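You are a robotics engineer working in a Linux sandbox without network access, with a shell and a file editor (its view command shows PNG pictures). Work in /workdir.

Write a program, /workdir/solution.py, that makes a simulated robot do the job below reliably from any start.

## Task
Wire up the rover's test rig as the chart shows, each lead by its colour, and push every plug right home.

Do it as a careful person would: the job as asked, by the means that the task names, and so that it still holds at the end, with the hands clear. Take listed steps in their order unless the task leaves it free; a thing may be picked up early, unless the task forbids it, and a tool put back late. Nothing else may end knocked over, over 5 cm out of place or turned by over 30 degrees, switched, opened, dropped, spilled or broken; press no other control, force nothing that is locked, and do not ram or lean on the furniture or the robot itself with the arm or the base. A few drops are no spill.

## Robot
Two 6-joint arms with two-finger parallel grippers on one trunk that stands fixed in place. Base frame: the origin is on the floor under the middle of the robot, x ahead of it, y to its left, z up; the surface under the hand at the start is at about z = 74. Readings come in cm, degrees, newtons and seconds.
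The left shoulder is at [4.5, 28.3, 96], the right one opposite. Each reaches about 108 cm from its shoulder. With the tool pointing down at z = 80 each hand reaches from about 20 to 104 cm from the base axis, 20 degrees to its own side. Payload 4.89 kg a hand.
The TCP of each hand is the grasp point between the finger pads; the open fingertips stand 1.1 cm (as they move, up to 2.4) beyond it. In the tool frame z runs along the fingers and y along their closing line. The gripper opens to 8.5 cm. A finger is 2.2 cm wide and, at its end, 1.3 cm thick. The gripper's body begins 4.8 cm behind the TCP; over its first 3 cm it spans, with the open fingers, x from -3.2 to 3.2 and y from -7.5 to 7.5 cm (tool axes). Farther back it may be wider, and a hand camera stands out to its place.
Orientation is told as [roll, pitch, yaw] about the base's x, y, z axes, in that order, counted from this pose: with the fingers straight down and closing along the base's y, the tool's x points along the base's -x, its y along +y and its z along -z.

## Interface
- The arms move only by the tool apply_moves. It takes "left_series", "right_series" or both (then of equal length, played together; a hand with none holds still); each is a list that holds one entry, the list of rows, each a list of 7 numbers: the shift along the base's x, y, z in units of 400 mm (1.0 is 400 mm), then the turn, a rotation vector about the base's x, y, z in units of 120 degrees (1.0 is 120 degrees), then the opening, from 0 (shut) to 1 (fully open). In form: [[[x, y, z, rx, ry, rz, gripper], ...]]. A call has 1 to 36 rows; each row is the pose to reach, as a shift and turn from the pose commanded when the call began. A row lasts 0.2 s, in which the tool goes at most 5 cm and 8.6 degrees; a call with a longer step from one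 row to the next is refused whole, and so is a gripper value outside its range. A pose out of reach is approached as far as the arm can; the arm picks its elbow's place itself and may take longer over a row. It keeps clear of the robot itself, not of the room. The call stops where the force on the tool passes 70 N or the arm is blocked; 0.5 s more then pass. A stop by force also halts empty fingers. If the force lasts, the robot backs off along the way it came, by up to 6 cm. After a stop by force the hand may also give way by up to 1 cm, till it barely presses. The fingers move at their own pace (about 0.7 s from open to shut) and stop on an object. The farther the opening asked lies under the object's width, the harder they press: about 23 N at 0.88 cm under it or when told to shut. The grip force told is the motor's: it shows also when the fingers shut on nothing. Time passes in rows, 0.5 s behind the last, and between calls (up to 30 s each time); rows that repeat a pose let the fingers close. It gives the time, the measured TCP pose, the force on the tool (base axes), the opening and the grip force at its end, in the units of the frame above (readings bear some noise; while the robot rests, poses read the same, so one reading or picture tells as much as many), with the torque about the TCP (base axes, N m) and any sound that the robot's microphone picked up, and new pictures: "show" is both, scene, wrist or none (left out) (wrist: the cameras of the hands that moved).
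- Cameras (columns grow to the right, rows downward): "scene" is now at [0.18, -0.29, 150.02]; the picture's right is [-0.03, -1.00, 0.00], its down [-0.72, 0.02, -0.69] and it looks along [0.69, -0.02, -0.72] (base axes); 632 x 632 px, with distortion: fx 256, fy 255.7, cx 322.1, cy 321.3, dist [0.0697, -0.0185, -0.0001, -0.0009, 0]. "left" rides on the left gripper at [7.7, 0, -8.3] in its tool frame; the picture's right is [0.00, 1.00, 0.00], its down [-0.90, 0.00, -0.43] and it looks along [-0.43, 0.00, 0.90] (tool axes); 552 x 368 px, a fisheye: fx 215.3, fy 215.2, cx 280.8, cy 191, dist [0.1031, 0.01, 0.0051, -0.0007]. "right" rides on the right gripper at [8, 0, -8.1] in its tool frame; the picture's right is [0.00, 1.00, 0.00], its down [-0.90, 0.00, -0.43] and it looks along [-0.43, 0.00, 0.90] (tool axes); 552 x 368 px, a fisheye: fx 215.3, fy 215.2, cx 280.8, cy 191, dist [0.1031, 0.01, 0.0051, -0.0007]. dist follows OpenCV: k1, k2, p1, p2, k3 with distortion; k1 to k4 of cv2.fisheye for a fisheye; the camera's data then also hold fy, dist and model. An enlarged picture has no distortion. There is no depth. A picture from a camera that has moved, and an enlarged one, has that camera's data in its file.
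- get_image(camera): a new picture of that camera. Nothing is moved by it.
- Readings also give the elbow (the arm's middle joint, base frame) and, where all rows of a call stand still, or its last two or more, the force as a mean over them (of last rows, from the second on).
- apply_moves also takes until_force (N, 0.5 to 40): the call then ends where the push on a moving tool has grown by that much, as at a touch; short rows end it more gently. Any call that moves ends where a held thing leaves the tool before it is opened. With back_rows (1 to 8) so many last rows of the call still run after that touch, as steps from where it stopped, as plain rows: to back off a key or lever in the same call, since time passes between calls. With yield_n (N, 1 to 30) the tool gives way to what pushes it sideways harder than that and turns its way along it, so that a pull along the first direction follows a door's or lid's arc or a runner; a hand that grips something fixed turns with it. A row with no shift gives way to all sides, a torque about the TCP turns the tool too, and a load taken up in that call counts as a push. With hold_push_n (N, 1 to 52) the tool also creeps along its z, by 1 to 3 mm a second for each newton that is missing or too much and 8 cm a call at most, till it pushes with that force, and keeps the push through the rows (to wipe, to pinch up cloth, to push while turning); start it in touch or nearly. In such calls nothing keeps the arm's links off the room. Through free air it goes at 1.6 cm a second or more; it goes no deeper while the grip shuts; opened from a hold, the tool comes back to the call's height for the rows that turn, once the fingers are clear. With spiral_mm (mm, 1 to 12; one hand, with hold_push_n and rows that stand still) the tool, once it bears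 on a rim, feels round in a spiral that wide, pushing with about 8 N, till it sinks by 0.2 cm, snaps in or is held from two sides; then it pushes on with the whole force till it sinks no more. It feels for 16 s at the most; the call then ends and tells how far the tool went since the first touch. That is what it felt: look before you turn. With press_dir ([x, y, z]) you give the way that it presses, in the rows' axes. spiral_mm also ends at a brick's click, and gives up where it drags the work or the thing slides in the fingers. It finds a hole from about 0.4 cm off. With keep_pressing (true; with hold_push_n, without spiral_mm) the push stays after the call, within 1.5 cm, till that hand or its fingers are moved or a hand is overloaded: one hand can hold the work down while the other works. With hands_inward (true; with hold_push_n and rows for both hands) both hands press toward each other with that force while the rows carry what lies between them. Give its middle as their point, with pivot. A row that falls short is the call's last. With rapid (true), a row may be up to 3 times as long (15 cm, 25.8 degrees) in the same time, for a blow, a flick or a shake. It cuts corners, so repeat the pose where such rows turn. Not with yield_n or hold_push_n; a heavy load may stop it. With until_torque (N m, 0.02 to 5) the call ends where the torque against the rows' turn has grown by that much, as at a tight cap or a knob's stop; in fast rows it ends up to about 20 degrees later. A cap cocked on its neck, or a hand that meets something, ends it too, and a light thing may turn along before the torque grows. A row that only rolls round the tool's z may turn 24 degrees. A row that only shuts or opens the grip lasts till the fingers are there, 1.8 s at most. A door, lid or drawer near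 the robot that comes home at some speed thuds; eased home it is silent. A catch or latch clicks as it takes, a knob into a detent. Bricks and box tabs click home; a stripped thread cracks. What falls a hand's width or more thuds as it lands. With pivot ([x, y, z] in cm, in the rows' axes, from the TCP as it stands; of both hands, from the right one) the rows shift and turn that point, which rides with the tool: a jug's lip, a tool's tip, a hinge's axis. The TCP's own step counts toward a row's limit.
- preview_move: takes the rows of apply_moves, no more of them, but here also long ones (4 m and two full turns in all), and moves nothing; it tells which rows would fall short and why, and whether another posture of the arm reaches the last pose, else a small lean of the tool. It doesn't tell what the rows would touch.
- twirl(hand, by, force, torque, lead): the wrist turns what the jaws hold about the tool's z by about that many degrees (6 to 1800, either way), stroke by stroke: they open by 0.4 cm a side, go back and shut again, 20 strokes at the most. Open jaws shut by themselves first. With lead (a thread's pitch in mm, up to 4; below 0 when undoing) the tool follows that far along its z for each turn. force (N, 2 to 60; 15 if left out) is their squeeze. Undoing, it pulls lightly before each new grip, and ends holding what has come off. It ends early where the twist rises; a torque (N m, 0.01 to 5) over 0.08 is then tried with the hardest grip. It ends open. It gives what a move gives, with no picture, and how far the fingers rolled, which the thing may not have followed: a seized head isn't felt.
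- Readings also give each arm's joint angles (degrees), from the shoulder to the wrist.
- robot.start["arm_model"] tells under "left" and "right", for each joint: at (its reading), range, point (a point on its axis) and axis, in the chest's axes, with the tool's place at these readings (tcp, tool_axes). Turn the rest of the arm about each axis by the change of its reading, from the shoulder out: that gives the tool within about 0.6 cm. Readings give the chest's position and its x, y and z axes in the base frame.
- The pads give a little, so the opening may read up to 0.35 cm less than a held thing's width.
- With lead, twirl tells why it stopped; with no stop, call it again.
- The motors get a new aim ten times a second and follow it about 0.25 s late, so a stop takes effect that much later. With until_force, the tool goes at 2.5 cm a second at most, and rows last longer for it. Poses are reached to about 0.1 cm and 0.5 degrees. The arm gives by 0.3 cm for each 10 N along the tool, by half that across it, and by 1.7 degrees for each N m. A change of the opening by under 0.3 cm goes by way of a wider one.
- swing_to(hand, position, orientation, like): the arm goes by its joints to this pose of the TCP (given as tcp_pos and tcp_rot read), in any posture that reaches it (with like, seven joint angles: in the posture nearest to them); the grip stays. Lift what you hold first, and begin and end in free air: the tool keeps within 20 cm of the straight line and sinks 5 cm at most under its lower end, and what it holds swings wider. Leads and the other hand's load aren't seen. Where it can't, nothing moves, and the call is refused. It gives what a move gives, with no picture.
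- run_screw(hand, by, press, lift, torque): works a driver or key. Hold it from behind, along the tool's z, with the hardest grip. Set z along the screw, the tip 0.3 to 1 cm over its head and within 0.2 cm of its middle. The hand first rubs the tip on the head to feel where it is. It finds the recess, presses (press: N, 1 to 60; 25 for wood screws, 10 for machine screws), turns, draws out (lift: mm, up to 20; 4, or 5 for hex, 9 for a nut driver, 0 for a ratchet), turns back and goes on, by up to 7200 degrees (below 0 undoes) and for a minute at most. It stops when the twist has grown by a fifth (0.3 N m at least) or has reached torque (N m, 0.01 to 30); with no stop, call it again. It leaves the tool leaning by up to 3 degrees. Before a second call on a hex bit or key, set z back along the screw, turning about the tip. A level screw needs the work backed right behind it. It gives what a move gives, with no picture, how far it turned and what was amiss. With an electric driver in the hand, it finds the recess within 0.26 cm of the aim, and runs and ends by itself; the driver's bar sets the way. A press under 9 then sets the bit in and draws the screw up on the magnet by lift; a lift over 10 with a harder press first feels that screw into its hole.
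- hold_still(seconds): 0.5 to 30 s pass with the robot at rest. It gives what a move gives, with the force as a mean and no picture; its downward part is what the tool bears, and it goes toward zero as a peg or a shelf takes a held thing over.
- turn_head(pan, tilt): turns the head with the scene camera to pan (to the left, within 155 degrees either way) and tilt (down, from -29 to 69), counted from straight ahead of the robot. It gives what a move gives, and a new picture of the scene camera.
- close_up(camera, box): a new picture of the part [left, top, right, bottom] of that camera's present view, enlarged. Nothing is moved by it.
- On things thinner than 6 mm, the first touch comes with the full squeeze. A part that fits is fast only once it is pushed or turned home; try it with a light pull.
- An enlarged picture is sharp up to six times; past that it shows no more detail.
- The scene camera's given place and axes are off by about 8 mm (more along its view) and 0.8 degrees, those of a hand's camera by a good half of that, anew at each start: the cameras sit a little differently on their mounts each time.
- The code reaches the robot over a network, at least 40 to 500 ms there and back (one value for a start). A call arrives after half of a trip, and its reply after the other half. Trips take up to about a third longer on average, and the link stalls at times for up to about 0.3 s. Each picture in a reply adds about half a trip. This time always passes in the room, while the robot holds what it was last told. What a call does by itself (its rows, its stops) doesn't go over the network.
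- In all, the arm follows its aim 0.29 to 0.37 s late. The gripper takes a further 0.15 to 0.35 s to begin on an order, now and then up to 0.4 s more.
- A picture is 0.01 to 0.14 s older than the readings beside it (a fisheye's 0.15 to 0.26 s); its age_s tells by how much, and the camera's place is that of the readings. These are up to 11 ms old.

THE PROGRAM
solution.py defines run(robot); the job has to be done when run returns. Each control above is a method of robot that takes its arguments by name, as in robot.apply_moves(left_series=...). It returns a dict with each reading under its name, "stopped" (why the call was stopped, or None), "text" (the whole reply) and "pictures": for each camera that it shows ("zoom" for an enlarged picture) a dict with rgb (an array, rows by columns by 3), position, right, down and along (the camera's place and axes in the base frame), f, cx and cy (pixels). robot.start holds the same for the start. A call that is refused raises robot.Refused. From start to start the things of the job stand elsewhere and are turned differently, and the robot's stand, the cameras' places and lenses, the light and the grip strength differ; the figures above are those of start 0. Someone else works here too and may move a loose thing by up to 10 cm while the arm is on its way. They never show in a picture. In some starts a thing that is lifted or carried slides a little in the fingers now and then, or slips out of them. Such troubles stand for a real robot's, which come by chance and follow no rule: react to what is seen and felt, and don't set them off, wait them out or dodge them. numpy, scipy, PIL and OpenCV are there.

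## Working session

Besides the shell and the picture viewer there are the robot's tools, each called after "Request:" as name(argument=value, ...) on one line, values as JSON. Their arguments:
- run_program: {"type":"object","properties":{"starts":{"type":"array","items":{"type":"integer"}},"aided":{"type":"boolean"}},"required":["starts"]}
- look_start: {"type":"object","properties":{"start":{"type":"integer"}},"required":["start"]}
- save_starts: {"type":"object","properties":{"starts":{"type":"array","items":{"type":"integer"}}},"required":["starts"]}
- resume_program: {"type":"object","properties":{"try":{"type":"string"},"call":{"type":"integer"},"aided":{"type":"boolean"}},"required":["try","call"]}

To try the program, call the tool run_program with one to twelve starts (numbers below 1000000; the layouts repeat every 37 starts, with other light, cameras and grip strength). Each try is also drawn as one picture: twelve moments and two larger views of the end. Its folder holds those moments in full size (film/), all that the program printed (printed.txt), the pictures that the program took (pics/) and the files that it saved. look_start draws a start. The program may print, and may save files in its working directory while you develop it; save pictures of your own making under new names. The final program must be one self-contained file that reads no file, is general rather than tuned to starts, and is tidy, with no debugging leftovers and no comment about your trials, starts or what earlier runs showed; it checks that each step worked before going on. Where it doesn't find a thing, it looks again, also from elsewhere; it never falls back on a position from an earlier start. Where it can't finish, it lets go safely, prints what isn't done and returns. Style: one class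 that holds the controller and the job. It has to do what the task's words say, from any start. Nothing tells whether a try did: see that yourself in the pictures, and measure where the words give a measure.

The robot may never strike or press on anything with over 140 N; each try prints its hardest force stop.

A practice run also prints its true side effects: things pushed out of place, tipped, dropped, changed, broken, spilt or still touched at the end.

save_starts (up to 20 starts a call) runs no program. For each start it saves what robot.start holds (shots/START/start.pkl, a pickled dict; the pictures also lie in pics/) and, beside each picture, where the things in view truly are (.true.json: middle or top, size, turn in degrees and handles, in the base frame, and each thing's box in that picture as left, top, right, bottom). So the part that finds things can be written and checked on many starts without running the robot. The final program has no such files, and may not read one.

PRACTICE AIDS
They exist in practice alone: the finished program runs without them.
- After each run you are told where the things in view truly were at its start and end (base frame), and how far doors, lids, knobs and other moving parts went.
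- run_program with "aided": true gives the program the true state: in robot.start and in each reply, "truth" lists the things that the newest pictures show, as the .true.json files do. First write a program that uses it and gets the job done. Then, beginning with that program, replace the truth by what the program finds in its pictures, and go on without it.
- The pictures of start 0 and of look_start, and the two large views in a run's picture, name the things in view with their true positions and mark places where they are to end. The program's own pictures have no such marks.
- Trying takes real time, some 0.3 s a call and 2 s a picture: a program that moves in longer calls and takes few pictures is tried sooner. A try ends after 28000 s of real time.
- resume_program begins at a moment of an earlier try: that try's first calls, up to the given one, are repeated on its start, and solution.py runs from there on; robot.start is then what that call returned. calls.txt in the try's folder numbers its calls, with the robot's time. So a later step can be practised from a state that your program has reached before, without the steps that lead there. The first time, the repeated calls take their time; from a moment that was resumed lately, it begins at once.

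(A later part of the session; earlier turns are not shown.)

Request:
run_program(starts=[3,5,7,10,11,13,15,16], aided=true)

```text
start 3: the program ran to its end; ended at 75 s after 46 calls; force stops 0; side effects: rig white lead a is still touched; rig green lead b is still touched; picture: runs/010_start3/film.png
truly, at the start (base frame, cm): white lead middle [59.9, 9.5, 74.4]; white plug middle [72.3, 7.1, 74.6], turned -111.0 degrees; white plug middle [70.3, 1.9, 74.6], turned -113.0 degrees; blue lead middle [59.4, 17.3, 74.4]; blue plug middle [72.0, 19.6, 74.6], turned -91.0 degrees; blue plug middle [71.6, 14.3, 74.6], turned -95.0 degrees; yellow lead middle [55.3, -21.8, 74.3]; yellow plug middle [66.5, -15.0, 74.6], turned -75.0 degrees; yellow plug middle [68.0, -20.7, 74.7], turned -70.0 degrees; green lead middle [57.3, -3.2, 74.3]; green plug middle [70.2, -2.9, 74.6], turned -101.0 degrees; green plug middle [69.1, -8.4, 74.6], turned -101.0 degrees; red lead middle [60.5, -26.6, 74.4]; red plug middle [72.2, -31.9, 74.6], turned -121.0 degrees; red plug middle [68.7, -36.2, 74.6], turned -126.0 degrees
truly, at the end (base frame, cm): white lead middle [61.3, 12.8, 74.8]; white plug middle [75.3, 19.0, 76.8], turned -90.0 degrees; white plug middle [70.3, 1.9, 74.6], turned -113.0 degrees; blue lead middle [60.3, 18.8, 74.4]; blue plug middle [72.0, 19.6, 74.6], turned -92.0 degrees; blue plug middle [72.9, 15.0, 74.6], turned -110.0 degrees; yellow lead middle [55.3, -21.8, 74.3]; yellow plug middle [66.5, -15.0, 74.6], turned -75.0 degrees; yellow plug middle [68.0, -20.7, 74.7], turned -70.0 degrees; green lead middle [60.6, -6.4, 74.7]; green plug middle [70.2, -2.9, 74.6], turned -102.0 degrees; green plug middle [75.2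, -7.3, 76.8], turned -90.0 degrees; red lead middle [60.5, -26.6, 74.4]; red plug middle [72.2, -31.9, 74.6], turned -121.0 degrees; red plug middle [68.7, -36.2, 74.6], turned -126.0 degrees; wiring chart middle [104.9, -7.5, 87.3], turned -90.0 degrees
4 spot 2.6050992 [79.  -3.5 76.9  0. ]
9 calib left 5 [79.21 -3.41 76.75  0.31] [-0.    0.05 -0.03  0.02 -0.09 -0.14] 0.025951936300734245 0.10008840161151511
12 calib left 5 [79.44 -3.35 76.84  0.41] [ 0.07  0.12  0.08  0.36 -0.07 -0.08] 0.09330347638725556 0.3113855926414999
15 calib left 5 [79.44 -3.41 77.01  0.2 ] [ 0.07  0.29 -0.02  0.28  0.11 -0.18] 0.08336386634683303 0.31135987818041144
18 calib left 3 [79.45 -3.42 77.03  0.16] [ 0.09  0.31 -0.01  0.29  0.15 -0.21] 0.11765219220052042 0.5863176290646663
21 calib left 3 [79.42 -3.41 76.98  0.13] [ 0.07  0.26 -0.01  0.28  0.12 -0.23] 0.18722354030560273 1.0168353798262046
24 calib left 0 [79.42 -3.41 76.98  0.13] [ 0.07  0.26 -0.01  0.28  0.12 -0.23] 0.18722354030560273 1.0168353798262046
31 calib right 5 [79.42 -3.41 76.98  0.14] [-0.    0.15 -0.3   0.06 -0.1  -0.44] 0.15660853320556084 1.013969089802174
34 calib right 5 [79.4  -3.42 76.97  0.13] [-0.02  0.19 -0.27 -0.08 -0.12 -0.46] 0.162352700421979 0.8961001411725817
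38 calib right 5 [79.42 -3.41 76.93  0.26] [-0.11  0.13 -0.22 -0.01 -0.37 -0.36] 0.3121062439178076 2.1197369446805396
41 calib right 4 [79.41 -3.41 76.92  0.22] [-0.08  0.15 -0.21 -0.09 -0.29 -0.4 ] 0.2959640482521536 2.1276169484268905
44 calib right 3 [79.42 -3.4  76.9   0.35] [-0.1   0.12 -0.18 -0.04 -0.36 -0.29] 0.3221387986792601 1.8296759381891547
47 calib right 3 [79.41 -3.41 76.88  0.31] [-0.09  0.09 -0.17 -0.01 -0.32 -0.32] 0.3152412087358751 1.84000784712984
63  socket seen [-0.    0.01  0.07] 1.81
75  socket seen [-0.    0.02  0.07] 1.77

start 5: the program ran to its end; ended at 74 s after 46 calls; force stops 0; side effects: rig white lead a is still touched; rig yellow lead b is still touched; picture: runs/010_start5/film.png
truly, at the start (base frame, cm): white lead middle [58.2, 18.3, 74.4]; white plug middle [70.6, 21.3, 74.6], turned -86.0 degrees; white plug middle [70.6, 15.8, 74.7], turned -90.0 degrees; blue lead middle [58.6, 30.9, 74.3]; blue plug middle [71.4, 31.3, 74.6], turned -101.0 degrees; blue plug middle [70.3, 25.8, 74.6], turned -101.0 degrees; yellow lead middle [63.8, -7.7, 74.3]; yellow plug middle [73.9, 0.2, 74.6], turned -65.0 degrees; yellow plug middle [76.3, -4.8, 74.6], turned -65.0 degrees; green lead middle [60.8, 13.9, 74.3]; green plug middle [73.8, 11.0, 74.6], turned -117.0 degrees; green plug middle [70.5, 6.1, 74.6], turned -107.0 degrees; red lead middle [60.5, -19.9, 74.3]; red plug middle [72.7, -16.3, 74.6], turned -86.0 degrees; red plug middle [73.1, -21.8, 74.6], turned -86.0 degrees
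truly, at the end (base frame, cm): white lead middle [61.6, 27.6, 74.9]; white plug middle [75.2, 34.2, 76.8], turned -90.0 degrees; white plug middle [71.0, 16.0, 74.6], turned -114.0 degrees; blue lead middle [58.6, 30.9, 74.3]; blue plug middle [71.4, 31.3, 74.6], turned -101.0 degrees; blue plug middle [70.3, 25.8, 74.6], turned -101.0 degrees; yellow lead middle [63.1, 5.2, 74.8]; yellow plug middle [74.7, 1.0, 74.6], turned -113.0 degrees; yellow plug middle [75.3, 7.6, 76.8], turned -90.0 degrees; green lead middle [60.8, 13.9, 74.3]; green plug middle [73.8, 11.0, 74.6], turned -117.0 degrees; green plug middle [70.5, 6.1, 74.6], turned -107.0 degrees; red lead middle [60.5, -19.9, 74.3]; red plug middle [72.7, -16.3, 74.6], turned -86.0 degrees; red plug middle [73.1, -21.8, 74.6], turned -86.0 degrees; wiring chart middle [102.7, 11.4, 87.3], turned -88.0 degrees
4 spot 2.5302415 [80.5 11.  76.9  0. ]
8 calib left 5 [79.71 11.8  77.08 -0.58] [-0.   -0.05  0.04 -0.02  0.12  0.17] 0.051650086863608634 0.13407667065979467
11 calib left 5 [79.39 11.62 76.94 -0.39] [-0.17 -0.21 -0.15 -0.39  0.13  0.26] 0.07827855566961546 0.18046963668160743
14 calib left 5 [79.4  11.64 76.97 -0.55] [-0.13 -0.29 -0.16 -0.11  0.18  0.12] 0.21430950110770935 0.9121668447034494
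17 calib left 4 [79.42 11.57 76.99 -0.1 ] [-0.27 -0.08 -0.17 -0.61 -0.05  0.48] 0.33078837762790303 1.7983203251791906
19 calib left 3 [79.38 11.58 76.93 -0.16] [-0.29 -0.15 -0.16 -0.58 -0.09  0.41] 0.35556179080031763 1.6785145619250557
22 calib left 3 [79.39 11.54 76.94 -0.03] [-0.38 -0.2  -0.16 -0.4  -0.22  0.49] 0.4049799720515858 1.2405569999784802
30 calib right 5 [79.39 11.54 76.94 -0.03] [-0.58 -0.21 -0.03 -0.08  0.34  0.02] 0.3459311992487083 1.236369128394415
34 calib right 5 [79.39 11.53 76.94 -0.04] [-0.58 -0.16 -0.02 -0.2   0.34  0.01] 0.3053603904688353 1.2410119320084618
37 calib right 4 [79.43 11.56 76.89  0.13] [-0.74 -0.14  0.08 -0.28 -0.09  0.1 ] 0.36422921335963454 1.4396676581045824
40 calib right 4 [79.45 11.58 76.88  0.18] [-0.74 -0.05  0.09 -0.5  -0.13  0.12] 0.37095056286181377 1.6457054171412153
43 calib right 3 [79.45 11.58 76.89  0.19] [-0.75 -0.06  0.1  -0.47 -0.16  0.14] 0.36147414377679704 1.5889694158486805
46 calib right 3 [79.45 11.58 76.88  0.17] [-0.74 -0.08  0.11 -0.43 -0.13  0.13] 0.3547767487959883 1.7191952910567636
61  socket seen [-0.    0.09  0.02] 1.78
74  socket seen [ 0.   -0.01  0.03] 1.77

start 7: the program ran to its end; ended at 71 s after 46 calls; force stops 0; side effects: rig white lead a is still touched; rig yellow lead b is still touched; picture: runs/010_start7/film.png
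truly, at the start (base frame, cm): white lead middle [71.2, 21.1, 74.3]; white plug middle [83.9, 20.9, 74.6], turned -103.0 degrees; white plug middle [82.6, 15.5, 74.6], turned -103.0 degrees; blue lead middle [63.0, 25.7, 74.4]; blue plug middle [75.8, 25.7, 74.6], turned -103.0 degrees; blue plug middle [74.5, 20.2, 74.6], turned -104.0 degrees; yellow lead middle [63.0, -8.5, 74.3]; yellow plug middle [75.6, -2.3, 74.6], turned -67.0 degrees; yellow plug middle [73.4, -5.7, 74.6], turned -52.0 degrees; green lead middle [72.6, 3.3, 74.3]; green plug middle [84.4, 2.9, 74.6], turned -89.0 degrees; green plug middle [84.5, -2.7, 74.6], turned -89.0 degrees; red lead middle [72.1, -15.8, 74.3]; red plug middle [84.8, -14.1, 74.6], turned -95.0 degrees; red plug middle [84.1, -19.5, 74.6], turned -100.0 degrees
truly, at the end (base frame, cm): white lead middle [72.3, 25.7, 74.9]; white plug middle [85.3, 34.2, 76.9], turned -90.0 degrees; white plug middle [82.6, 15.5, 74.6], turned -104.0 degrees; blue lead middle [63.2, 26.2, 74.4]; blue plug middle [75.8, 25.7, 74.6], turned -103.0 degrees; blue plug middle [74.6, 20.4, 74.6], turned -110.0 degrees; yellow lead middle [71.5, 6.8, 75.4]; yellow plug middle [78.5, -3.0, 74.6], turned -144.0 degrees; yellow plug middle [84.2, 6.6, 78.4], turned -87.0 degrees; green lead middle [72.7, 3.5, 74.3]; green plug middle [84.4, 2.9, 74.6], turned -89.0 degrees; green plug middle [84.5, -2.7, 74.6], turned -89.0 degrees; red lead middle [72.1, -15.8, 74.3]; red plug middle [84.8, -14.1, 74.6], turned -95.0 degrees; red plug middle [84.1, -19.5, 74.6], turned -100.0 degrees; wiring chart middle [114.7, 5.7, 87.3], turned -90.0 degrees
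4 spot 2.4721632 [90.5 12.  76.9  0. ]
8 calib left 4 [89.52 11.55 76.97 -0.12] [ 0.   -0.02  0.02 -0.01  0.03  0.05] 0.02961027106386993 0.06452894593110159
11 calib left 5 [89.42 11.48 76.86  0.14] [-0.08  0.    0.02 -0.49 -0.02  0.18] 0.045017645305155916 0.10929069121596058
14 calib left 5 [89.41 11.45 76.87 -0.12] [-0.03  0.04  0.03 -0.54  0.22 -0.03] 0.11361406502052265 0.27811655344424935
16 calib left 3 [89.45 11.45 76.92 -0.16] [ 0.02  0.1   0.02 -0.52  0.32 -0.04] 0.20457655200599714 0.8546402388526531
19 calib left 3 [89.42 11.46 76.88 -0.03] [-0.02  0.04  0.03 -0.51  0.2   0.06] 0.21130230506770076 1.143085078638876
22 calib left 2 [89.42 11.44 76.88  0.03] [-0.06  0.02  0.03 -0.46  0.14  0.1 ] 0.26227074415244933 1.1079305222320954
30 calib right 5 [89.42 11.44 76.88  0.03] [-0.28 -0.11  0.18 -0.04 -0.08 -0.3 ] 0.21984956104734485 1.1081279375011945
33 calib right 5 [89.44 11.48 76.88  0.11] [-0.19 -0.15  0.19  0.09  0.03 -0.18] 0.21671174430822404 1.110552187548592
36 calib right 5 [89.44 11.48 76.87  0.17] [-0.26 -0.3   0.23  0.48 -0.15 -0.14] 0.2537739273793708 1.0964444559527635
38 calib right 4 [89.45 11.52 76.87  0.16] [-0.26 -0.07  0.25 -0.13 -0.26 -0.22] 0.28319668562412953 1.4489489228808452
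41 calib right 3 [89.45 11.52 76.86  0.19] [-0.26 -0.09  0.24 -0.08 -0.24 -0.17] 0.2759926062010882 1.3148568331662034
44 calib right 3 [89.44 11.53 76.85  0.15] [-0.24 -0.1   0.25 -0.1  -0.23 -0.21] 0.2822635168234551 1.5900163021009632
60  socket seen [ 0.   -0.    0.01] 1.8
71  socket seen [-0.    0.01  0.09] 1.79

start 10: the program ran to its end; ended at 70 s after 46 calls; force stops 0; side effects: rig white lead a is still touched; rig green lead b is still touched; picture: runs/010_start10/film.png
truly, at the start (base frame, cm): white lead middle [68.9, -4.4, 74.3]; white plug middle [79.8, 2.1, 74.6], turned -72.0 degrees; white plug middle [81.6, -3.2, 74.6], turned -72.0 degrees; blue lead middle [68.9, 17.5, 74.3]; blue plug middle [81.5, 19.3, 74.6], turned -95.0 degrees; blue plug middle [81.0, 13.7, 74.6], turned -95.0 degrees; yellow lead middle [60.9, -12.2, 74.3]; yellow plug middle [73.8, -13.2, 74.6], turned -107.0 degrees; yellow plug middle [72.1, -18.5, 74.7], turned -107.0 degrees; green lead middle [72.7, -18.5, 74.3]; green plug middle [85.2, -15.1, 74.6], turned -87.0 degrees; green plug middle [85.4, -20.7, 74.6], turned -87.0 degrees; red lead middle [59.8, -30.7, 74.2]; red plug middle [71.4, -25.2, 74.6], turned -77.0 degrees; red plug middle [72.6, -30.7, 74.6], turned -77.0 degrees
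truly, at the end (base frame, cm): white lead middle [72.0, 7.6, 74.8]; white plug middle [85.2, 14.1, 76.8], turned -90.0 degrees; white plug middle [82.0, -3.0, 74.6], turned -110.0 degrees; blue lead middle [68.9, 17.5, 74.3]; blue plug middle [81.5, 19.3, 74.6], turned -95.0 degrees; blue plug middle [81.0, 13.7, 74.6], turned -95.0 degrees; yellow lead middle [60.9, -12.2, 74.3]; yellow plug middle [73.8, -13.2, 74.6], turned -107.0 degrees; yellow plug middle [72.1, -18.5, 74.7], turned -107.0 degrees; green lead middle [73.2, -15.8, 75.1]; green plug middle [85.2, -15.1, 74.6], turned -89.0 degrees; green plug middle [85.3, -12.4, 77.0], turned -90.0 degrees; red lead middle [59.8, -30.7, 74.2]; red plug middle [71.4, -25.2, 74.6], turned -77.0 degrees; red plug middle [72.6, -30.7, 74.6], turned -77.0 degrees; wiring chart middle [112.7, -5.6, 87.3], turned -86.0 degrees
4 spot 2.614351 [ 91.59 -10.31  76.9   -3.  ]
10 calib left 4 [89.04 -8.64 77.18 -0.35] [ 0.   -0.08  0.06 -0.03 -0.06 -0.09] 0.03389694328503268 0.08908011344138345
12 calib left 5 [89.49 -8.68 77.13 -0.14] [-0.04  0.22  0.46 -0.28 -0.13  0.02] 0.058371211046845256 0.12355908842476993
14 calib left 5 [89.51 -8.62 76.94 -0.2 ] [ 0.07  0.12  0.6  -0.4   0.01  0.02] 0.05948415418263713 0.18353304462576148
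17 calib left 3 [89.49 -8.61 76.9  -0.22] [-0.01  0.09  0.58 -0.45 -0.19 -0.  ] 0.1423840435911827 0.5811504402896048
19 calib left 3 [89.47 -8.63 76.92  0.04] [-0.09  0.06  0.55 -0.37 -0.38  0.17] 0.23008697791336913 0.800461073147801
22 calib left 2 [89.47 -8.62 76.92 -0.02] [-0.06  0.09  0.55 -0.45 -0.32  0.13] 0.22460587493985687 0.6944428111738148
30 calib right 5 [89.47 -8.61 76.92 -0.01] [-0.47 -0.09 -0.3  -0.04  0.25 -0.15] 0.1993304040666862 0.6980248540276648
33 calib right 5 [89.47 -8.58 76.9   0.08] [-0.5  -0.49 -0.26  0.91  0.08  0.04] 0.25380179061098795 0.929706574184479
36 calib right 4 [89.48 -8.54 76.87  0.2 ] [-0.54 -0.29 -0.24  0.35 -0.1  -0.1 ] 0.26072206223146843 0.8083951331598769
38 calib right 4 [89.49 -8.53 76.85  0.19] [-0.5  -0.23 -0.23  0.14 -0.04 -0.13] 0.2877941978290469 1.229270779023409
41 calib right 3 [89.48 -8.53 76.85  0.19] [-0.49 -0.23 -0.22  0.16 -0.01 -0.11] 0.278239334732473 1.2430457764754124
44 calib right 3 [89.49 -8.52 76.85  0.16] [-0.45 -0.27 -0.22  0.29  0.08 -0.12] 0.30001675305594633 1.1625036210510302
59  socket seen [ 0.   -0.04 -0.  ] 1.8
69  socket seen [-0.    0.01  0.01] 1.8

start 11: the program ran to its end; ended at 91 s after 46 calls; force stops 0; side effects: rig white lead a is still touched; rig yellow lead b is still touched; picture: runs/010_start11/film.png
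truly, at the start (base frame, cm): white lead middle [63.3, 23.6, 74.3]; white plug middle [76.0, 25.0, 74.6], turned -96.0 degrees; white plug middle [75.4, 19.4, 74.6], turned -96.0 degrees; blue lead middle [65.0, 36.8, 74.3]; blue plug middle [77.7, 36.6, 74.6], turned -104.0 degrees; blue plug middle [76.4, 31.1, 74.6], turned -104.0 degrees; yellow lead middle [62.6, -0.9, 74.3]; yellow plug middle [75.4, -2.8, 74.6], turned -111.0 degrees; yellow plug middle [73.4, -8.0, 74.6], turned -111.0 degrees; green lead middle [63.9, 11.1, 74.3]; green plug middle [76.7, 9.3, 74.6], turned -110.0 degrees; green plug middle [74.8, 4.0, 74.6], turned -110.0 degrees; red lead middle [56.9, -15.1, 74.3]; red plug middle [69.5, -13.3, 74.6], turned -94.0 degrees; red plug middle [69.1, -18.9, 74.6], turned -94.0 degrees
truly, at the end (base frame, cm): white lead middle [66.1, 29.2, 74.8]; white plug middle [80.2, 34.0, 76.9], turned -90.0 degrees; white plug middle [75.5, 19.4, 74.6], turned -106.0 degrees; blue lead middle [65.0, 36.8, 74.3]; blue plug middle [77.7, 36.6, 74.6], turned -104.0 degrees; blue plug middle [76.4, 31.1, 74.6], turned -104.0 degrees; yellow lead middle [67.1, 5.3, 74.8]; yellow plug middle [75.7, -2.6, 74.6], turned -133.0 degrees; yellow plug middle [80.2, 7.8, 76.8], turned -90.0 degrees; green lead middle [63.9, 11.1, 74.3]; green plug middle [76.7, 9.3, 74.6], turned -110.0 degrees; green plug middle [74.8, 4.0, 74.6], turned -111.0 degrees; red lead middle [56.9, -15.1, 74.3]; red plug middle [69.5, -13.3, 74.6], turned -94.0 degrees; red plug middle [69.1, -18.9, 74.6], turned -94.0 degrees; wiring chart middle [108.3, -2.9, 87.3], turned -88.0 degrees
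4 spot 2.5049713 [86.5 12.  76.9  0. ]
10 calib left 5 [84.65 11.96 77.08 -0.04] [ 0.   -0.05  0.04 -0.02 -0.09 -0.13] 0.02673437917532908 0.07268782208774383
13 calib left 5 [84.4  11.63 76.97 -0.07] [-0.31 -0.25 -0.1  -0.13 -0.03 -0.15] 0.04406128308846746 0.10323128243371116
17 calib left 5 [84.41 11.66 76.87 -0.06] [-0.24 -0.33 -0.02 -0.13  0.08 -0.12] 0.09465143667716423 0.20437985287117044
20 calib left 3 [84.42 11.65 76.86  0.18] [-0.31 -0.31 -0.02 -0.2  -0.1   0.04] 0.11220185350789397 0.21445853338178722
24 calib left 3 [84.4  11.65 76.84  0.28] [-0.35 -0.34 -0.02 -0.2  -0.18  0.11] 0.17667543953330758 0.7056722512871829
27 calib left 2 [84.43 11.65 76.89  0.32] [-0.36 -0.31 -0.03 -0.13 -0.25  0.14] 0.19240480447066263 1.1939974523859576
37 calib right 5 [84.43 11.65 76.89  0.31] [ 0.26  0.02 -0.93  0.01 -0.33  0.22] 0.1663796315474388 1.1919121208135834
41 calib right 5 [84.42 11.63 76.88  0.28] [ 0.18  0.02 -0.91 -0.03 -0.47  0.16] 0.16905899335442942 1.0915948155569595
45 calib right 4 [84.42 11.64 76.87  0.32] [ 0.15  0.05 -0.91 -0.09 -0.57  0.21] 0.1986688088522355 1.1014384972532696
48 calib right 4 [84.4  11.61 76.86  0.25] [ 0.2  -0.07 -0.92  0.16 -0.38  0.19] 0.22829051856302807 0.9665747245440741
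52 calib right 3 [84.4  11.61 76.86  0.26] [ 0.2  -0.1  -0.91  0.21 -0.37  0.23] 0.2239475338864145 1.032028760973276
55 calib right 3 [84.4  11.6  76.85  0.26] [ 0.19 -0.11 -0.91  0.21 -0.38  0.22] 0.22108637557332508 1.1263931585853584
75  socket seen [-0.    0.02  0.07] 1.83
90  socket seen [-0.    0.04  0.05] 1.8

start 13: the program ran to its end; ended at 76 s after 46 calls; force stops 0; side effects: rig white lead a is still touched; rig green lead b is still touched; picture: runs/010_start13/film.png
truly, at the start (base frame, cm): white lead middle [62.9, 10.7, 74.3]; white plug middle [75.6, 13.4, 74.6], turned -97.0 degrees; white plug middle [74.9, 7.8, 74.6], turned -97.0 degrees; blue lead middle [53.9, 10.2, 74.2]; blue plug middle [65.7, 15.0, 74.6], turned -80.0 degrees; blue plug middle [66.6, 9.5, 74.6], turned -80.0 degrees; yellow lead middle [66.9, -15.9, 74.4]; yellow plug middle [77.8, -10.0, 74.6], turned -75.0 degrees; yellow plug middle [79.9, -14.0, 74.6], turned -74.0 degrees; green lead middle [64.7, -0.8, 74.3]; green plug middle [77.6, 0.9, 74.6], turned -95.0 degrees; green plug middle [77.1, -4.7, 74.6], turned -95.0 degrees; red lead middle [66.3, -21.5, 74.3]; red plug middle [79.1, -21.6, 74.6], turned -102.0 degrees; red plug middle [77.8, -27.0, 74.6], turned -103.0 degrees
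truly, at the end (base frame, cm): white lead middle [66.1, 16.1, 75.1]; white plug middle [80.6, 23.8, 76.9], turned -90.0 degrees; white plug middle [74.9, 7.6, 74.6], turned -91.0 degrees; blue lead middle [53.9, 10.2, 74.2]; blue plug middle [65.7, 15.0, 74.6], turned -80.0 degrees; blue plug middle [66.6, 9.5, 74.6], turned -81.0 degrees; yellow lead middle [66.9, -15.9, 74.4]; yellow plug middle [77.8, -10.0, 74.6], turned -75.0 degrees; yellow plug middle [79.9, -14.0, 74.6], turned -74.0 degrees; green lead middle [66.5, -1.3, 74.8]; green plug middle [77.6, 0.9, 74.6], turned -96.0 degrees; green plug middle [80.3, -2.3, 76.9], turned -91.0 degrees; red lead middle [66.3, -21.5, 74.3]; red plug middle [79.1, -21.6, 74.6], turned -102.0 degrees; red plug middle [77.8, -27.0, 74.6], turned -103.0 degrees; wiring chart middle [109.0, -3.0, 87.3], turned -92.0 degrees
4 spot 2.390749 [85.85  4.51 76.9  -3.  ]
9 calib left 4 [84.23  1.69 76.76 -1.  ] [-0.    0.04 -0.03 -0.01 -0.36 -0.57] 0.10359963184701826 0.15799572379123106
12 calib left 5 [84.54  1.56 76.87 -0.32] [-0.1   0.13  0.2   0.42 -0.33 -0.29] 0.17397803004390747 0.7937371349053706
15 calib left 5 [84.52  1.51 76.88 -0.65] [ 0.    0.13  0.25  0.47  0.12 -0.5 ] 0.13713506936369413 0.9035942835910191
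18 calib left 4 [84.61  1.52 76.98  0.01] [-0.07  0.33  0.23  0.19 -0.21 -0.04] 0.2415366046426936 0.9451296415954573
21 calib left 3 [84.59  1.51 76.95 -0.05] [-0.06  0.31  0.22  0.18 -0.17 -0.07] 0.22731134993336508 0.9376850645917898
24 calib left 2 [84.59  1.49 76.95 -0.04] [-0.1   0.29  0.23  0.25 -0.22 -0.06] 0.21707297479839466 0.8354388163795932
32 calib right 5 [84.59  1.49 76.95 -0.04] [-0.18  0.44 -0.61  0.15 -0.09 -0.18] 0.1847865279871164 0.8353075160374601
35 calib right 5 [84.57  1.46 76.94 -0.12] [-0.45  0.49 -0.59 -0.02 -0.65 -0.3 ] 0.22718030600385844 0.8869378460596806
38 calib right 4 [84.55  1.45 76.94 -0.17] [-0.3   0.48 -0.65 -0.04 -0.24 -0.32] 0.23869036488361192 0.908398918519083
41 calib right 3 [84.55  1.45 76.93 -0.19] [-0.26  0.49 -0.64 -0.1  -0.14 -0.32] 0.2462541447682643 1.0100961434792453
44 calib right 3 [84.55  1.45 76.92 -0.14] [-0.26  0.48 -0.64 -0.07 -0.16 -0.27] 0.24816057792672916 1.0670507576013506
48 calib right 3 [84.52  1.46 76.89 -0.2 ] [-0.24  0.44 -0.65 -0.07 -0.15 -0.32] 0.2972313914717116 0.9425325083037137
64  socket seen [-0.   -0.04 -0.03] 1.82
75  socket seen [-0.   -0.03 -0.03] 1.81

start 15: the program ran to its end; ended at 71 s after 46 calls; force stops 0; side effects: rig white lead a is still touched; rig red lead b is still touched; picture: runs/010_start15/film.png
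truly, at the start (base frame, cm): white lead middle [54.4, 0.9, 74.3]; white plug middle [66.7, -1.5, 74.6], turned -111.0 degrees; white plug middle [65.1, -6.1, 74.6], turned -112.0 degrees; blue lead middle [60.1, 8.4, 74.3]; blue plug middle [72.0, 12.1, 74.6], turned -85.0 degrees; blue plug middle [73.1, 6.6, 74.6], turned -86.0 degrees; yellow lead middle [60.9, -24.1, 74.3]; yellow plug middle [73.8, -23.4, 74.6], turned -100.0 degrees; yellow plug middle [72.9, -28.9, 74.6], turned -100.0 degrees; green lead middle [57.1, -14.6, 74.3]; green plug middle [69.8, -12.1, 74.6], turned -91.0 degrees; green plug middle [69.7, -17.7, 74.6], turned -91.0 degrees; red lead middle [53.3, -35.1, 74.3]; red plug middle [66.0, -34.3, 74.6], turned -99.0 degrees; red plug middle [65.2, -39.8, 74.6], turned -99.0 degrees
truly, at the end (base frame, cm): white lead middle [59.7, 8.0, 74.8]; white plug middle [75.3, 14.2, 77.0], turned -90.0 degrees; white plug middle [65.2, -6.0, 74.6], turned -128.0 degrees; blue lead middle [61.5, 8.6, 74.3]; blue plug middle [74.3, 12.2, 74.6], turned -85.0 degrees; blue plug middle [73.4, 6.6, 74.6], turned -83.0 degrees; yellow lead middle [61.4, -22.4, 74.3]; yellow plug middle [73.9, -23.4, 74.6], turned -100.0 degrees; yellow plug middle [73.0, -28.9, 74.6], turned -108.0 degrees; green lead middle [57.1, -14.6, 74.3]; green plug middle [69.8, -12.1, 74.6], turned -91.0 degrees; green plug middle [69.7, -17.7, 74.6], turned -91.0 degrees; red lead middle [62.1, -19.3, 76.0]; red plug middle [68.3, -32.7, 74.9], turned 54.0 degrees; red plug middle [75.3, -12.0, 76.8], turned -90.0 degrees; wiring chart middle [104.2, -13.7, 87.3], turned -89.0 degrees
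4 spot 2.5291076 [80.5 -8.5 76.9  0. ]
9 calib left 5 [79.29 -8.52 77.4  -0.25] [-0.   -0.14  0.1  -0.05  0.04  0.06] 0.05600947443569737 0.21313175450791277
12 calib left 5 [79.43 -8.44 77.45 -0.05] [ 0.08 -0.07  0.17  0.07  0.05  0.16] 0.08825879067029377 0.29917867530895137
14 calib left 5 [79.48 -8.27 76.92 -0.16] [ 0.3  -0.5   0.52  0.12  0.18  0.1 ] 0.14377387125161267 0.36392338576456496
17 calib left 3 [79.5  -8.28 76.92  0.26] [ 0.23 -0.45  0.53 -0.02 -0.04  0.41] 0.21346350991976237 0.6055874742754384
19 calib left 3 [79.5  -8.28 76.92  0.14] [ 0.25 -0.44  0.54 -0.02  0.04  0.33] 0.19755782011227735 0.5845030288793964
22 calib left 2 [79.5  -8.3  76.91  0.22] [ 0.2  -0.49  0.55  0.08 -0.05  0.39] 0.22521355239354698 0.48491133692209587
29 calib right 5 [79.5  -8.3  76.91  0.22] [ 1.16 -0.05  0.08 -0.02 -0.39  0.12] 0.19114141985887909 0.48463351783885855
32 calib right 5 [79.47 -8.34 76.91  0.13] [ 0.81  0.2   0.09 -0.7  -1.13  0.04] 0.2628321242194918 1.7006893995185237
35 calib right 4 [79.47 -8.36 76.89  0.1 ] [ 1.01  0.15  0.03 -0.63 -0.52  0.06] 0.2976548157018993 1.2473297569016495
38 calib right 4 [79.45 -8.39 76.87  0.04] [ 1.04  0.08  0.06 -0.51 -0.37  0.03] 0.30032297326529994 0.8627373180785298
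41 calib right 3 [79.44 -8.39 76.84  0.09] [ 1.04  0.04  0.07 -0.48 -0.41  0.08] 0.30279232823474994 0.9602276879125498
44 calib right 3 [79.42 -8.41 76.82  0.07] [ 1.03  0.01  0.08 -0.47 -0.38  0.06] 0.30043584147421054 1.339786488282897
59  socket seen [-0.    0.02  0.01] 1.81
71  socket seen [ 0.   -0.    0.01] 1.8

start 16: the program ran to its end; ended at 71 s after 46 calls; force stops 0; side effects: rig white lead a is still touched; rig green lead b is still touched; picture: runs/010_start16/film.png
truly, at the start (base frame, cm): white lead middle [61.2, 8.2, 74.3]; white plug middle [73.9, 10.0, 74.6], turned -94.0 degrees; white plug middle [73.4, 4.4, 74.6], turned -94.0 degrees; blue lead middle [67.2, 22.7, 74.3]; blue plug middle [79.8, 24.7, 74.6], turned -94.0 degrees; blue plug middle [79.4, 19.1, 74.6], turned -94.0 degrees; yellow lead middle [59.4, -18.8, 74.3]; yellow plug middle [72.1, -16.6, 74.6], turned -93.0 degrees; yellow plug middle [71.8, -22.2, 74.6], turned -93.0 degrees; green lead middle [66.6, -0.1, 74.3]; green plug middle [79.5, -0.8, 74.6], turned -105.0 degrees; green plug middle [78.0, -6.2, 74.6], turned -106.0 degrees; red lead middle [64.7, -39.9, 74.3]; red plug middle [75.1, -32.5, 74.6], turned -67.0 degrees; red plug middle [77.3, -37.7, 74.6], turned -67.0 degrees
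truly, at the end (base frame, cm): white lead middle [65.6, 15.0, 74.9]; white plug middle [80.4, 18.9, 76.8], turned -90.0 degrees; white plug middle [73.6, 4.4, 74.6], turned -110.0 degrees; blue lead middle [67.2, 22.7, 74.3]; blue plug middle [79.8, 24.7, 74.6], turned -94.0 degrees; blue plug middle [79.4, 19.1, 74.6], turned -94.0 degrees; yellow lead middle [59.4, -18.8, 74.3]; yellow plug middle [72.1, -16.6, 74.6], turned -93.0 degrees; yellow plug middle [71.8, -22.2, 74.6], turned -93.0 degrees; green lead middle [67.5, -2.9, 74.8]; green plug middle [79.5, -0.8, 74.6], turned -105.0 degrees; green plug middle [80.3, -7.2, 76.8], turned -90.0 degrees; red lead middle [64.7, -39.9, 74.3]; red plug middle [75.1, -32.5, 74.6], turned -67.0 degrees; red plug middle [77.3, -37.7, 74.6], turned -67.0 degrees; wiring chart middle [108.5, -10.1, 87.3], turned -89.0 degrees
4 spot 2.5206003 [84.5 -3.5 76.9  0. ]
9 calib left 5 [84.15 -3.62 76.91 -0.23] [-0.   -0.    0.   -0.   -0.04 -0.06] 0.018928142466384655 0.0379925027864374
12 calib left 5 [84.48 -3.49 76.94 -0.07] [ 0.1   0.21  0.24  0.02 -0.12  0.02] 0.06754897735313108 0.18855576769740878
15 calib left 5 [84.5  -3.46 76.83 -0.13] [ 0.17  0.13  0.33  0.   -0.01 -0.02] 0.06965580813589156 0.16886196084692529
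17 calib left 4 [84.52 -3.48 76.85 -0.03] [ 0.18  0.19  0.33 -0.08 -0.01  0.07] 0.15683588533249504 0.8808692835864633
20 calib left 3 [84.55 -3.47 76.9   0.14] [ 0.18  0.23  0.33 -0.06 -0.06  0.2 ] 0.18036339509109148 0.7019697295006608
22 calib left 2 [84.56 -3.48 76.9   0.19] [ 0.14  0.22  0.33  0.   -0.14  0.23] 0.18745877335473912 0.8073132175148316
30 calib right 5 [84.56 -3.48 76.9   0.19] [-0.13  0.2   0.3   0.07  0.13 -0.  ] 0.16416546338692228 0.8072556284280381
33 calib right 5 [84.55 -3.5  76.9   0.15] [-0.24  0.33  0.3  -0.29 -0.09 -0.05] 0.1759417146052952 0.7640192405401649
36 calib right 5 [84.55 -3.48 76.89  0.2 ] [-0.21  0.45  0.28 -0.59 -0.02  0.03] 0.24160236251614356 0.7849606819874566
39 calib right 4 [84.54 -3.49 76.88  0.15] [-0.21  0.44  0.3  -0.61 -0.   -0.03] 0.2538251349032716 0.9696515837099753
42 calib right 3 [84.53 -3.5  76.87  0.13] [-0.18  0.42  0.3  -0.6   0.07 -0.02] 0.2625317552541922 0.9245399448337253
44 calib right 3 [84.52 -3.49 76.85  0.07] [-0.15  0.35  0.31 -0.5   0.12 -0.07] 0.29189775743844154 1.1001506915839343
60  socket seen [-0.    0.02  0.02] 1.79
70  socket seen [-0.    0.01  0.01] 1.8
```

```bash
cd /workdir; for d in runs/01[0-7]*; do echo $d; grep calib $d/printed.txt | awk '{printf "%s ", $4}'; echo; grep calib $d/printed.txt | sed -n '6p;12p' | cut -c1-130; grep -v calib $d/printed.txt; done
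```

```text
runs/010_start10
4 5 5 3 3 2 5 5 4 4 3 3 
22 calib left 2 [89.47 -8.62 76.92 -0.02] [-0.06  0.09  0.55 -0.45 -0.32  0.13] 0.22460587493985687 0.6944428111738148
44 calib right 3 [89.49 -8.52 76.85  0.16] [-0.45 -0.27 -0.22  0.29  0.08 -0.12] 0.30001675305594633 1.1625036210510302
4 spot 2.614351 [ 91.59 -10.31  76.9   -3.  ]
59  socket seen [ 0.   -0.04 -0.  ] 1.8
69  socket seen [-0.    0.01  0.01] 1.8
runs/010_start11
5 5 5 3 3 2 5 5 4 4 3 3 
27 calib left 2 [84.43 11.65 76.89  0.32] [-0.36 -0.31 -0.03 -0.13 -0.25  0.14] 0.19240480447066263 1.1939974523859576
55 calib right 3 [84.4  11.6  76.85  0.26] [ 0.19 -0.11 -0.91  0.21 -0.38  0.22] 0.22108637557332508 1.1263931585853584
4 spot 2.5049713 [86.5 12.  76.9  0. ]
75  socket seen [-0.    0.02  0.07] 1.83
90  socket seen [-0.    0.04  0.05] 1.8
runs/010_start13
4 5 5 4 3 2 5 5 4 3 3 3 
24 calib left 2 [84.59  1.49 76.95 -0.04] [-0.1   0.29  0.23  0.25 -0.22 -0.06] 0.21707297479839466 0.8354388163795932
48 calib right 3 [84.52  1.46 76.89 -0.2 ] [-0.24  0.44 -0.65 -0.07 -0.15 -0.32] 0.2972313914717116 0.9425325083037137
4 spot 2.390749 [85.85  4.51 76.9  -3.  ]
64  socket seen [-0.   -0.04 -0.03] 1.82
75  socket seen [-0.   -0.03 -0.03] 1.81
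runs/010_start15
5 5 5 3 3 2 5 5 4 4 3 3 
22 calib left 2 [79.5  -8.3  76.91  0.22] [ 0.2  -0.49  0.55  0.08 -0.05  0.39] 0.22521355239354698 0.48491133692209587
44 calib right 3 [79.42 -8.41 76.82  0.07] [ 1.03  0.01  0.08 -0.47 -0.38  0.06] 0.30043584147421054 1.339786488282897
4 spot 2.5291076 [80.5 -8.5 76.9  0. ]
59  socket seen [-0.    0.02  0.01] 1.81
71  socket seen [ 0.   -0.    0.01] 1.8
runs/010_start16
5 5 5 4 3 2 5 5 5 4 3 3 
22 calib left 2 [84.56 -3.48 76.9   0.19] [ 0.14  0.22  0.33  0.   -0.14  0.23] 0.18745877335473912 0.8073132175148316
44 calib right 3 [84.52 -3.49 76.85  0.07] [-0.15  0.35  0.31 -0.5   0.12 -0.07] 0.29189775743844154 1.1001506915839343
4 spot 2.5206003 [84.5 -3.5 76.9  0. ]
60  socket seen [-0.    0.02  0.02] 1.79
70  socket seen [-0.    0.01  0.01] 1.8
runs/010_start3
5 5 5 3 3 0 5 5 5 4 3 3 
24 calib left 0 [79.42 -3.41 76.98  0.13] [ 0.07  0.26 -0.01  0.28  0.12 -0.23] 0.18722354030560273 1.0168353798262046
47 calib right 3 [79.41 -3.41 76.88  0.31] [-0.09  0.09 -0.17 -0.01 -0.32 -0.32] 0.3152412087358751 1.84000784712984
4 spot 2.6050992 [79.  -3.5 76.9  0. ]
63  socket seen [-0.    0.01  0.07] 1.81
75  socket seen [-0.    0.02  0.07] 1.77
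runs/010_start5
5 5 5 4 3 3 5 5 4 4 3 3 
22 calib left 3 [79.39 11.54 76.94 -0.03] [-0.38 -0.2  -0.16 -0.4  -0.22  0.49] 0.4049799720515858 1.2405569999784802
46 calib right 3 [79.45 11.58 76.88  0.17] [-0.74 -0.08  0.11 -0.43 -0.13  0.13] 0.3547767487959883 1.7191952910567636
4 spot 2.5302415 [80.5 11.  76.9  0. ]
61  socket seen [-0.    0.09  0.02] 1.78
74  socket seen [ 0.   -0.01  0.03] 1.77
runs/010_start7
4 5 5 3 3 2 5 5 5 4 3 3 
22 calib left 2 [89.42 11.44 76.88  0.03] [-0.06  0.02  0.03 -0.46  0.14  0.1 ] 0.26227074415244933 1.1079305222320954
44 calib right 3 [89.44 11.53 76.85  0.15] [-0.24 -0.1   0.25 -0.1  -0.23 -0.21] 0.2822635168234551 1.5900163021009632
4 spot 2.4721632 [90.5 12.  76.9  0. ]
60  socket seen [ 0.   -0.    0.01] 1.8
71  socket seen [-0.    0.01  0.09] 1.79
```

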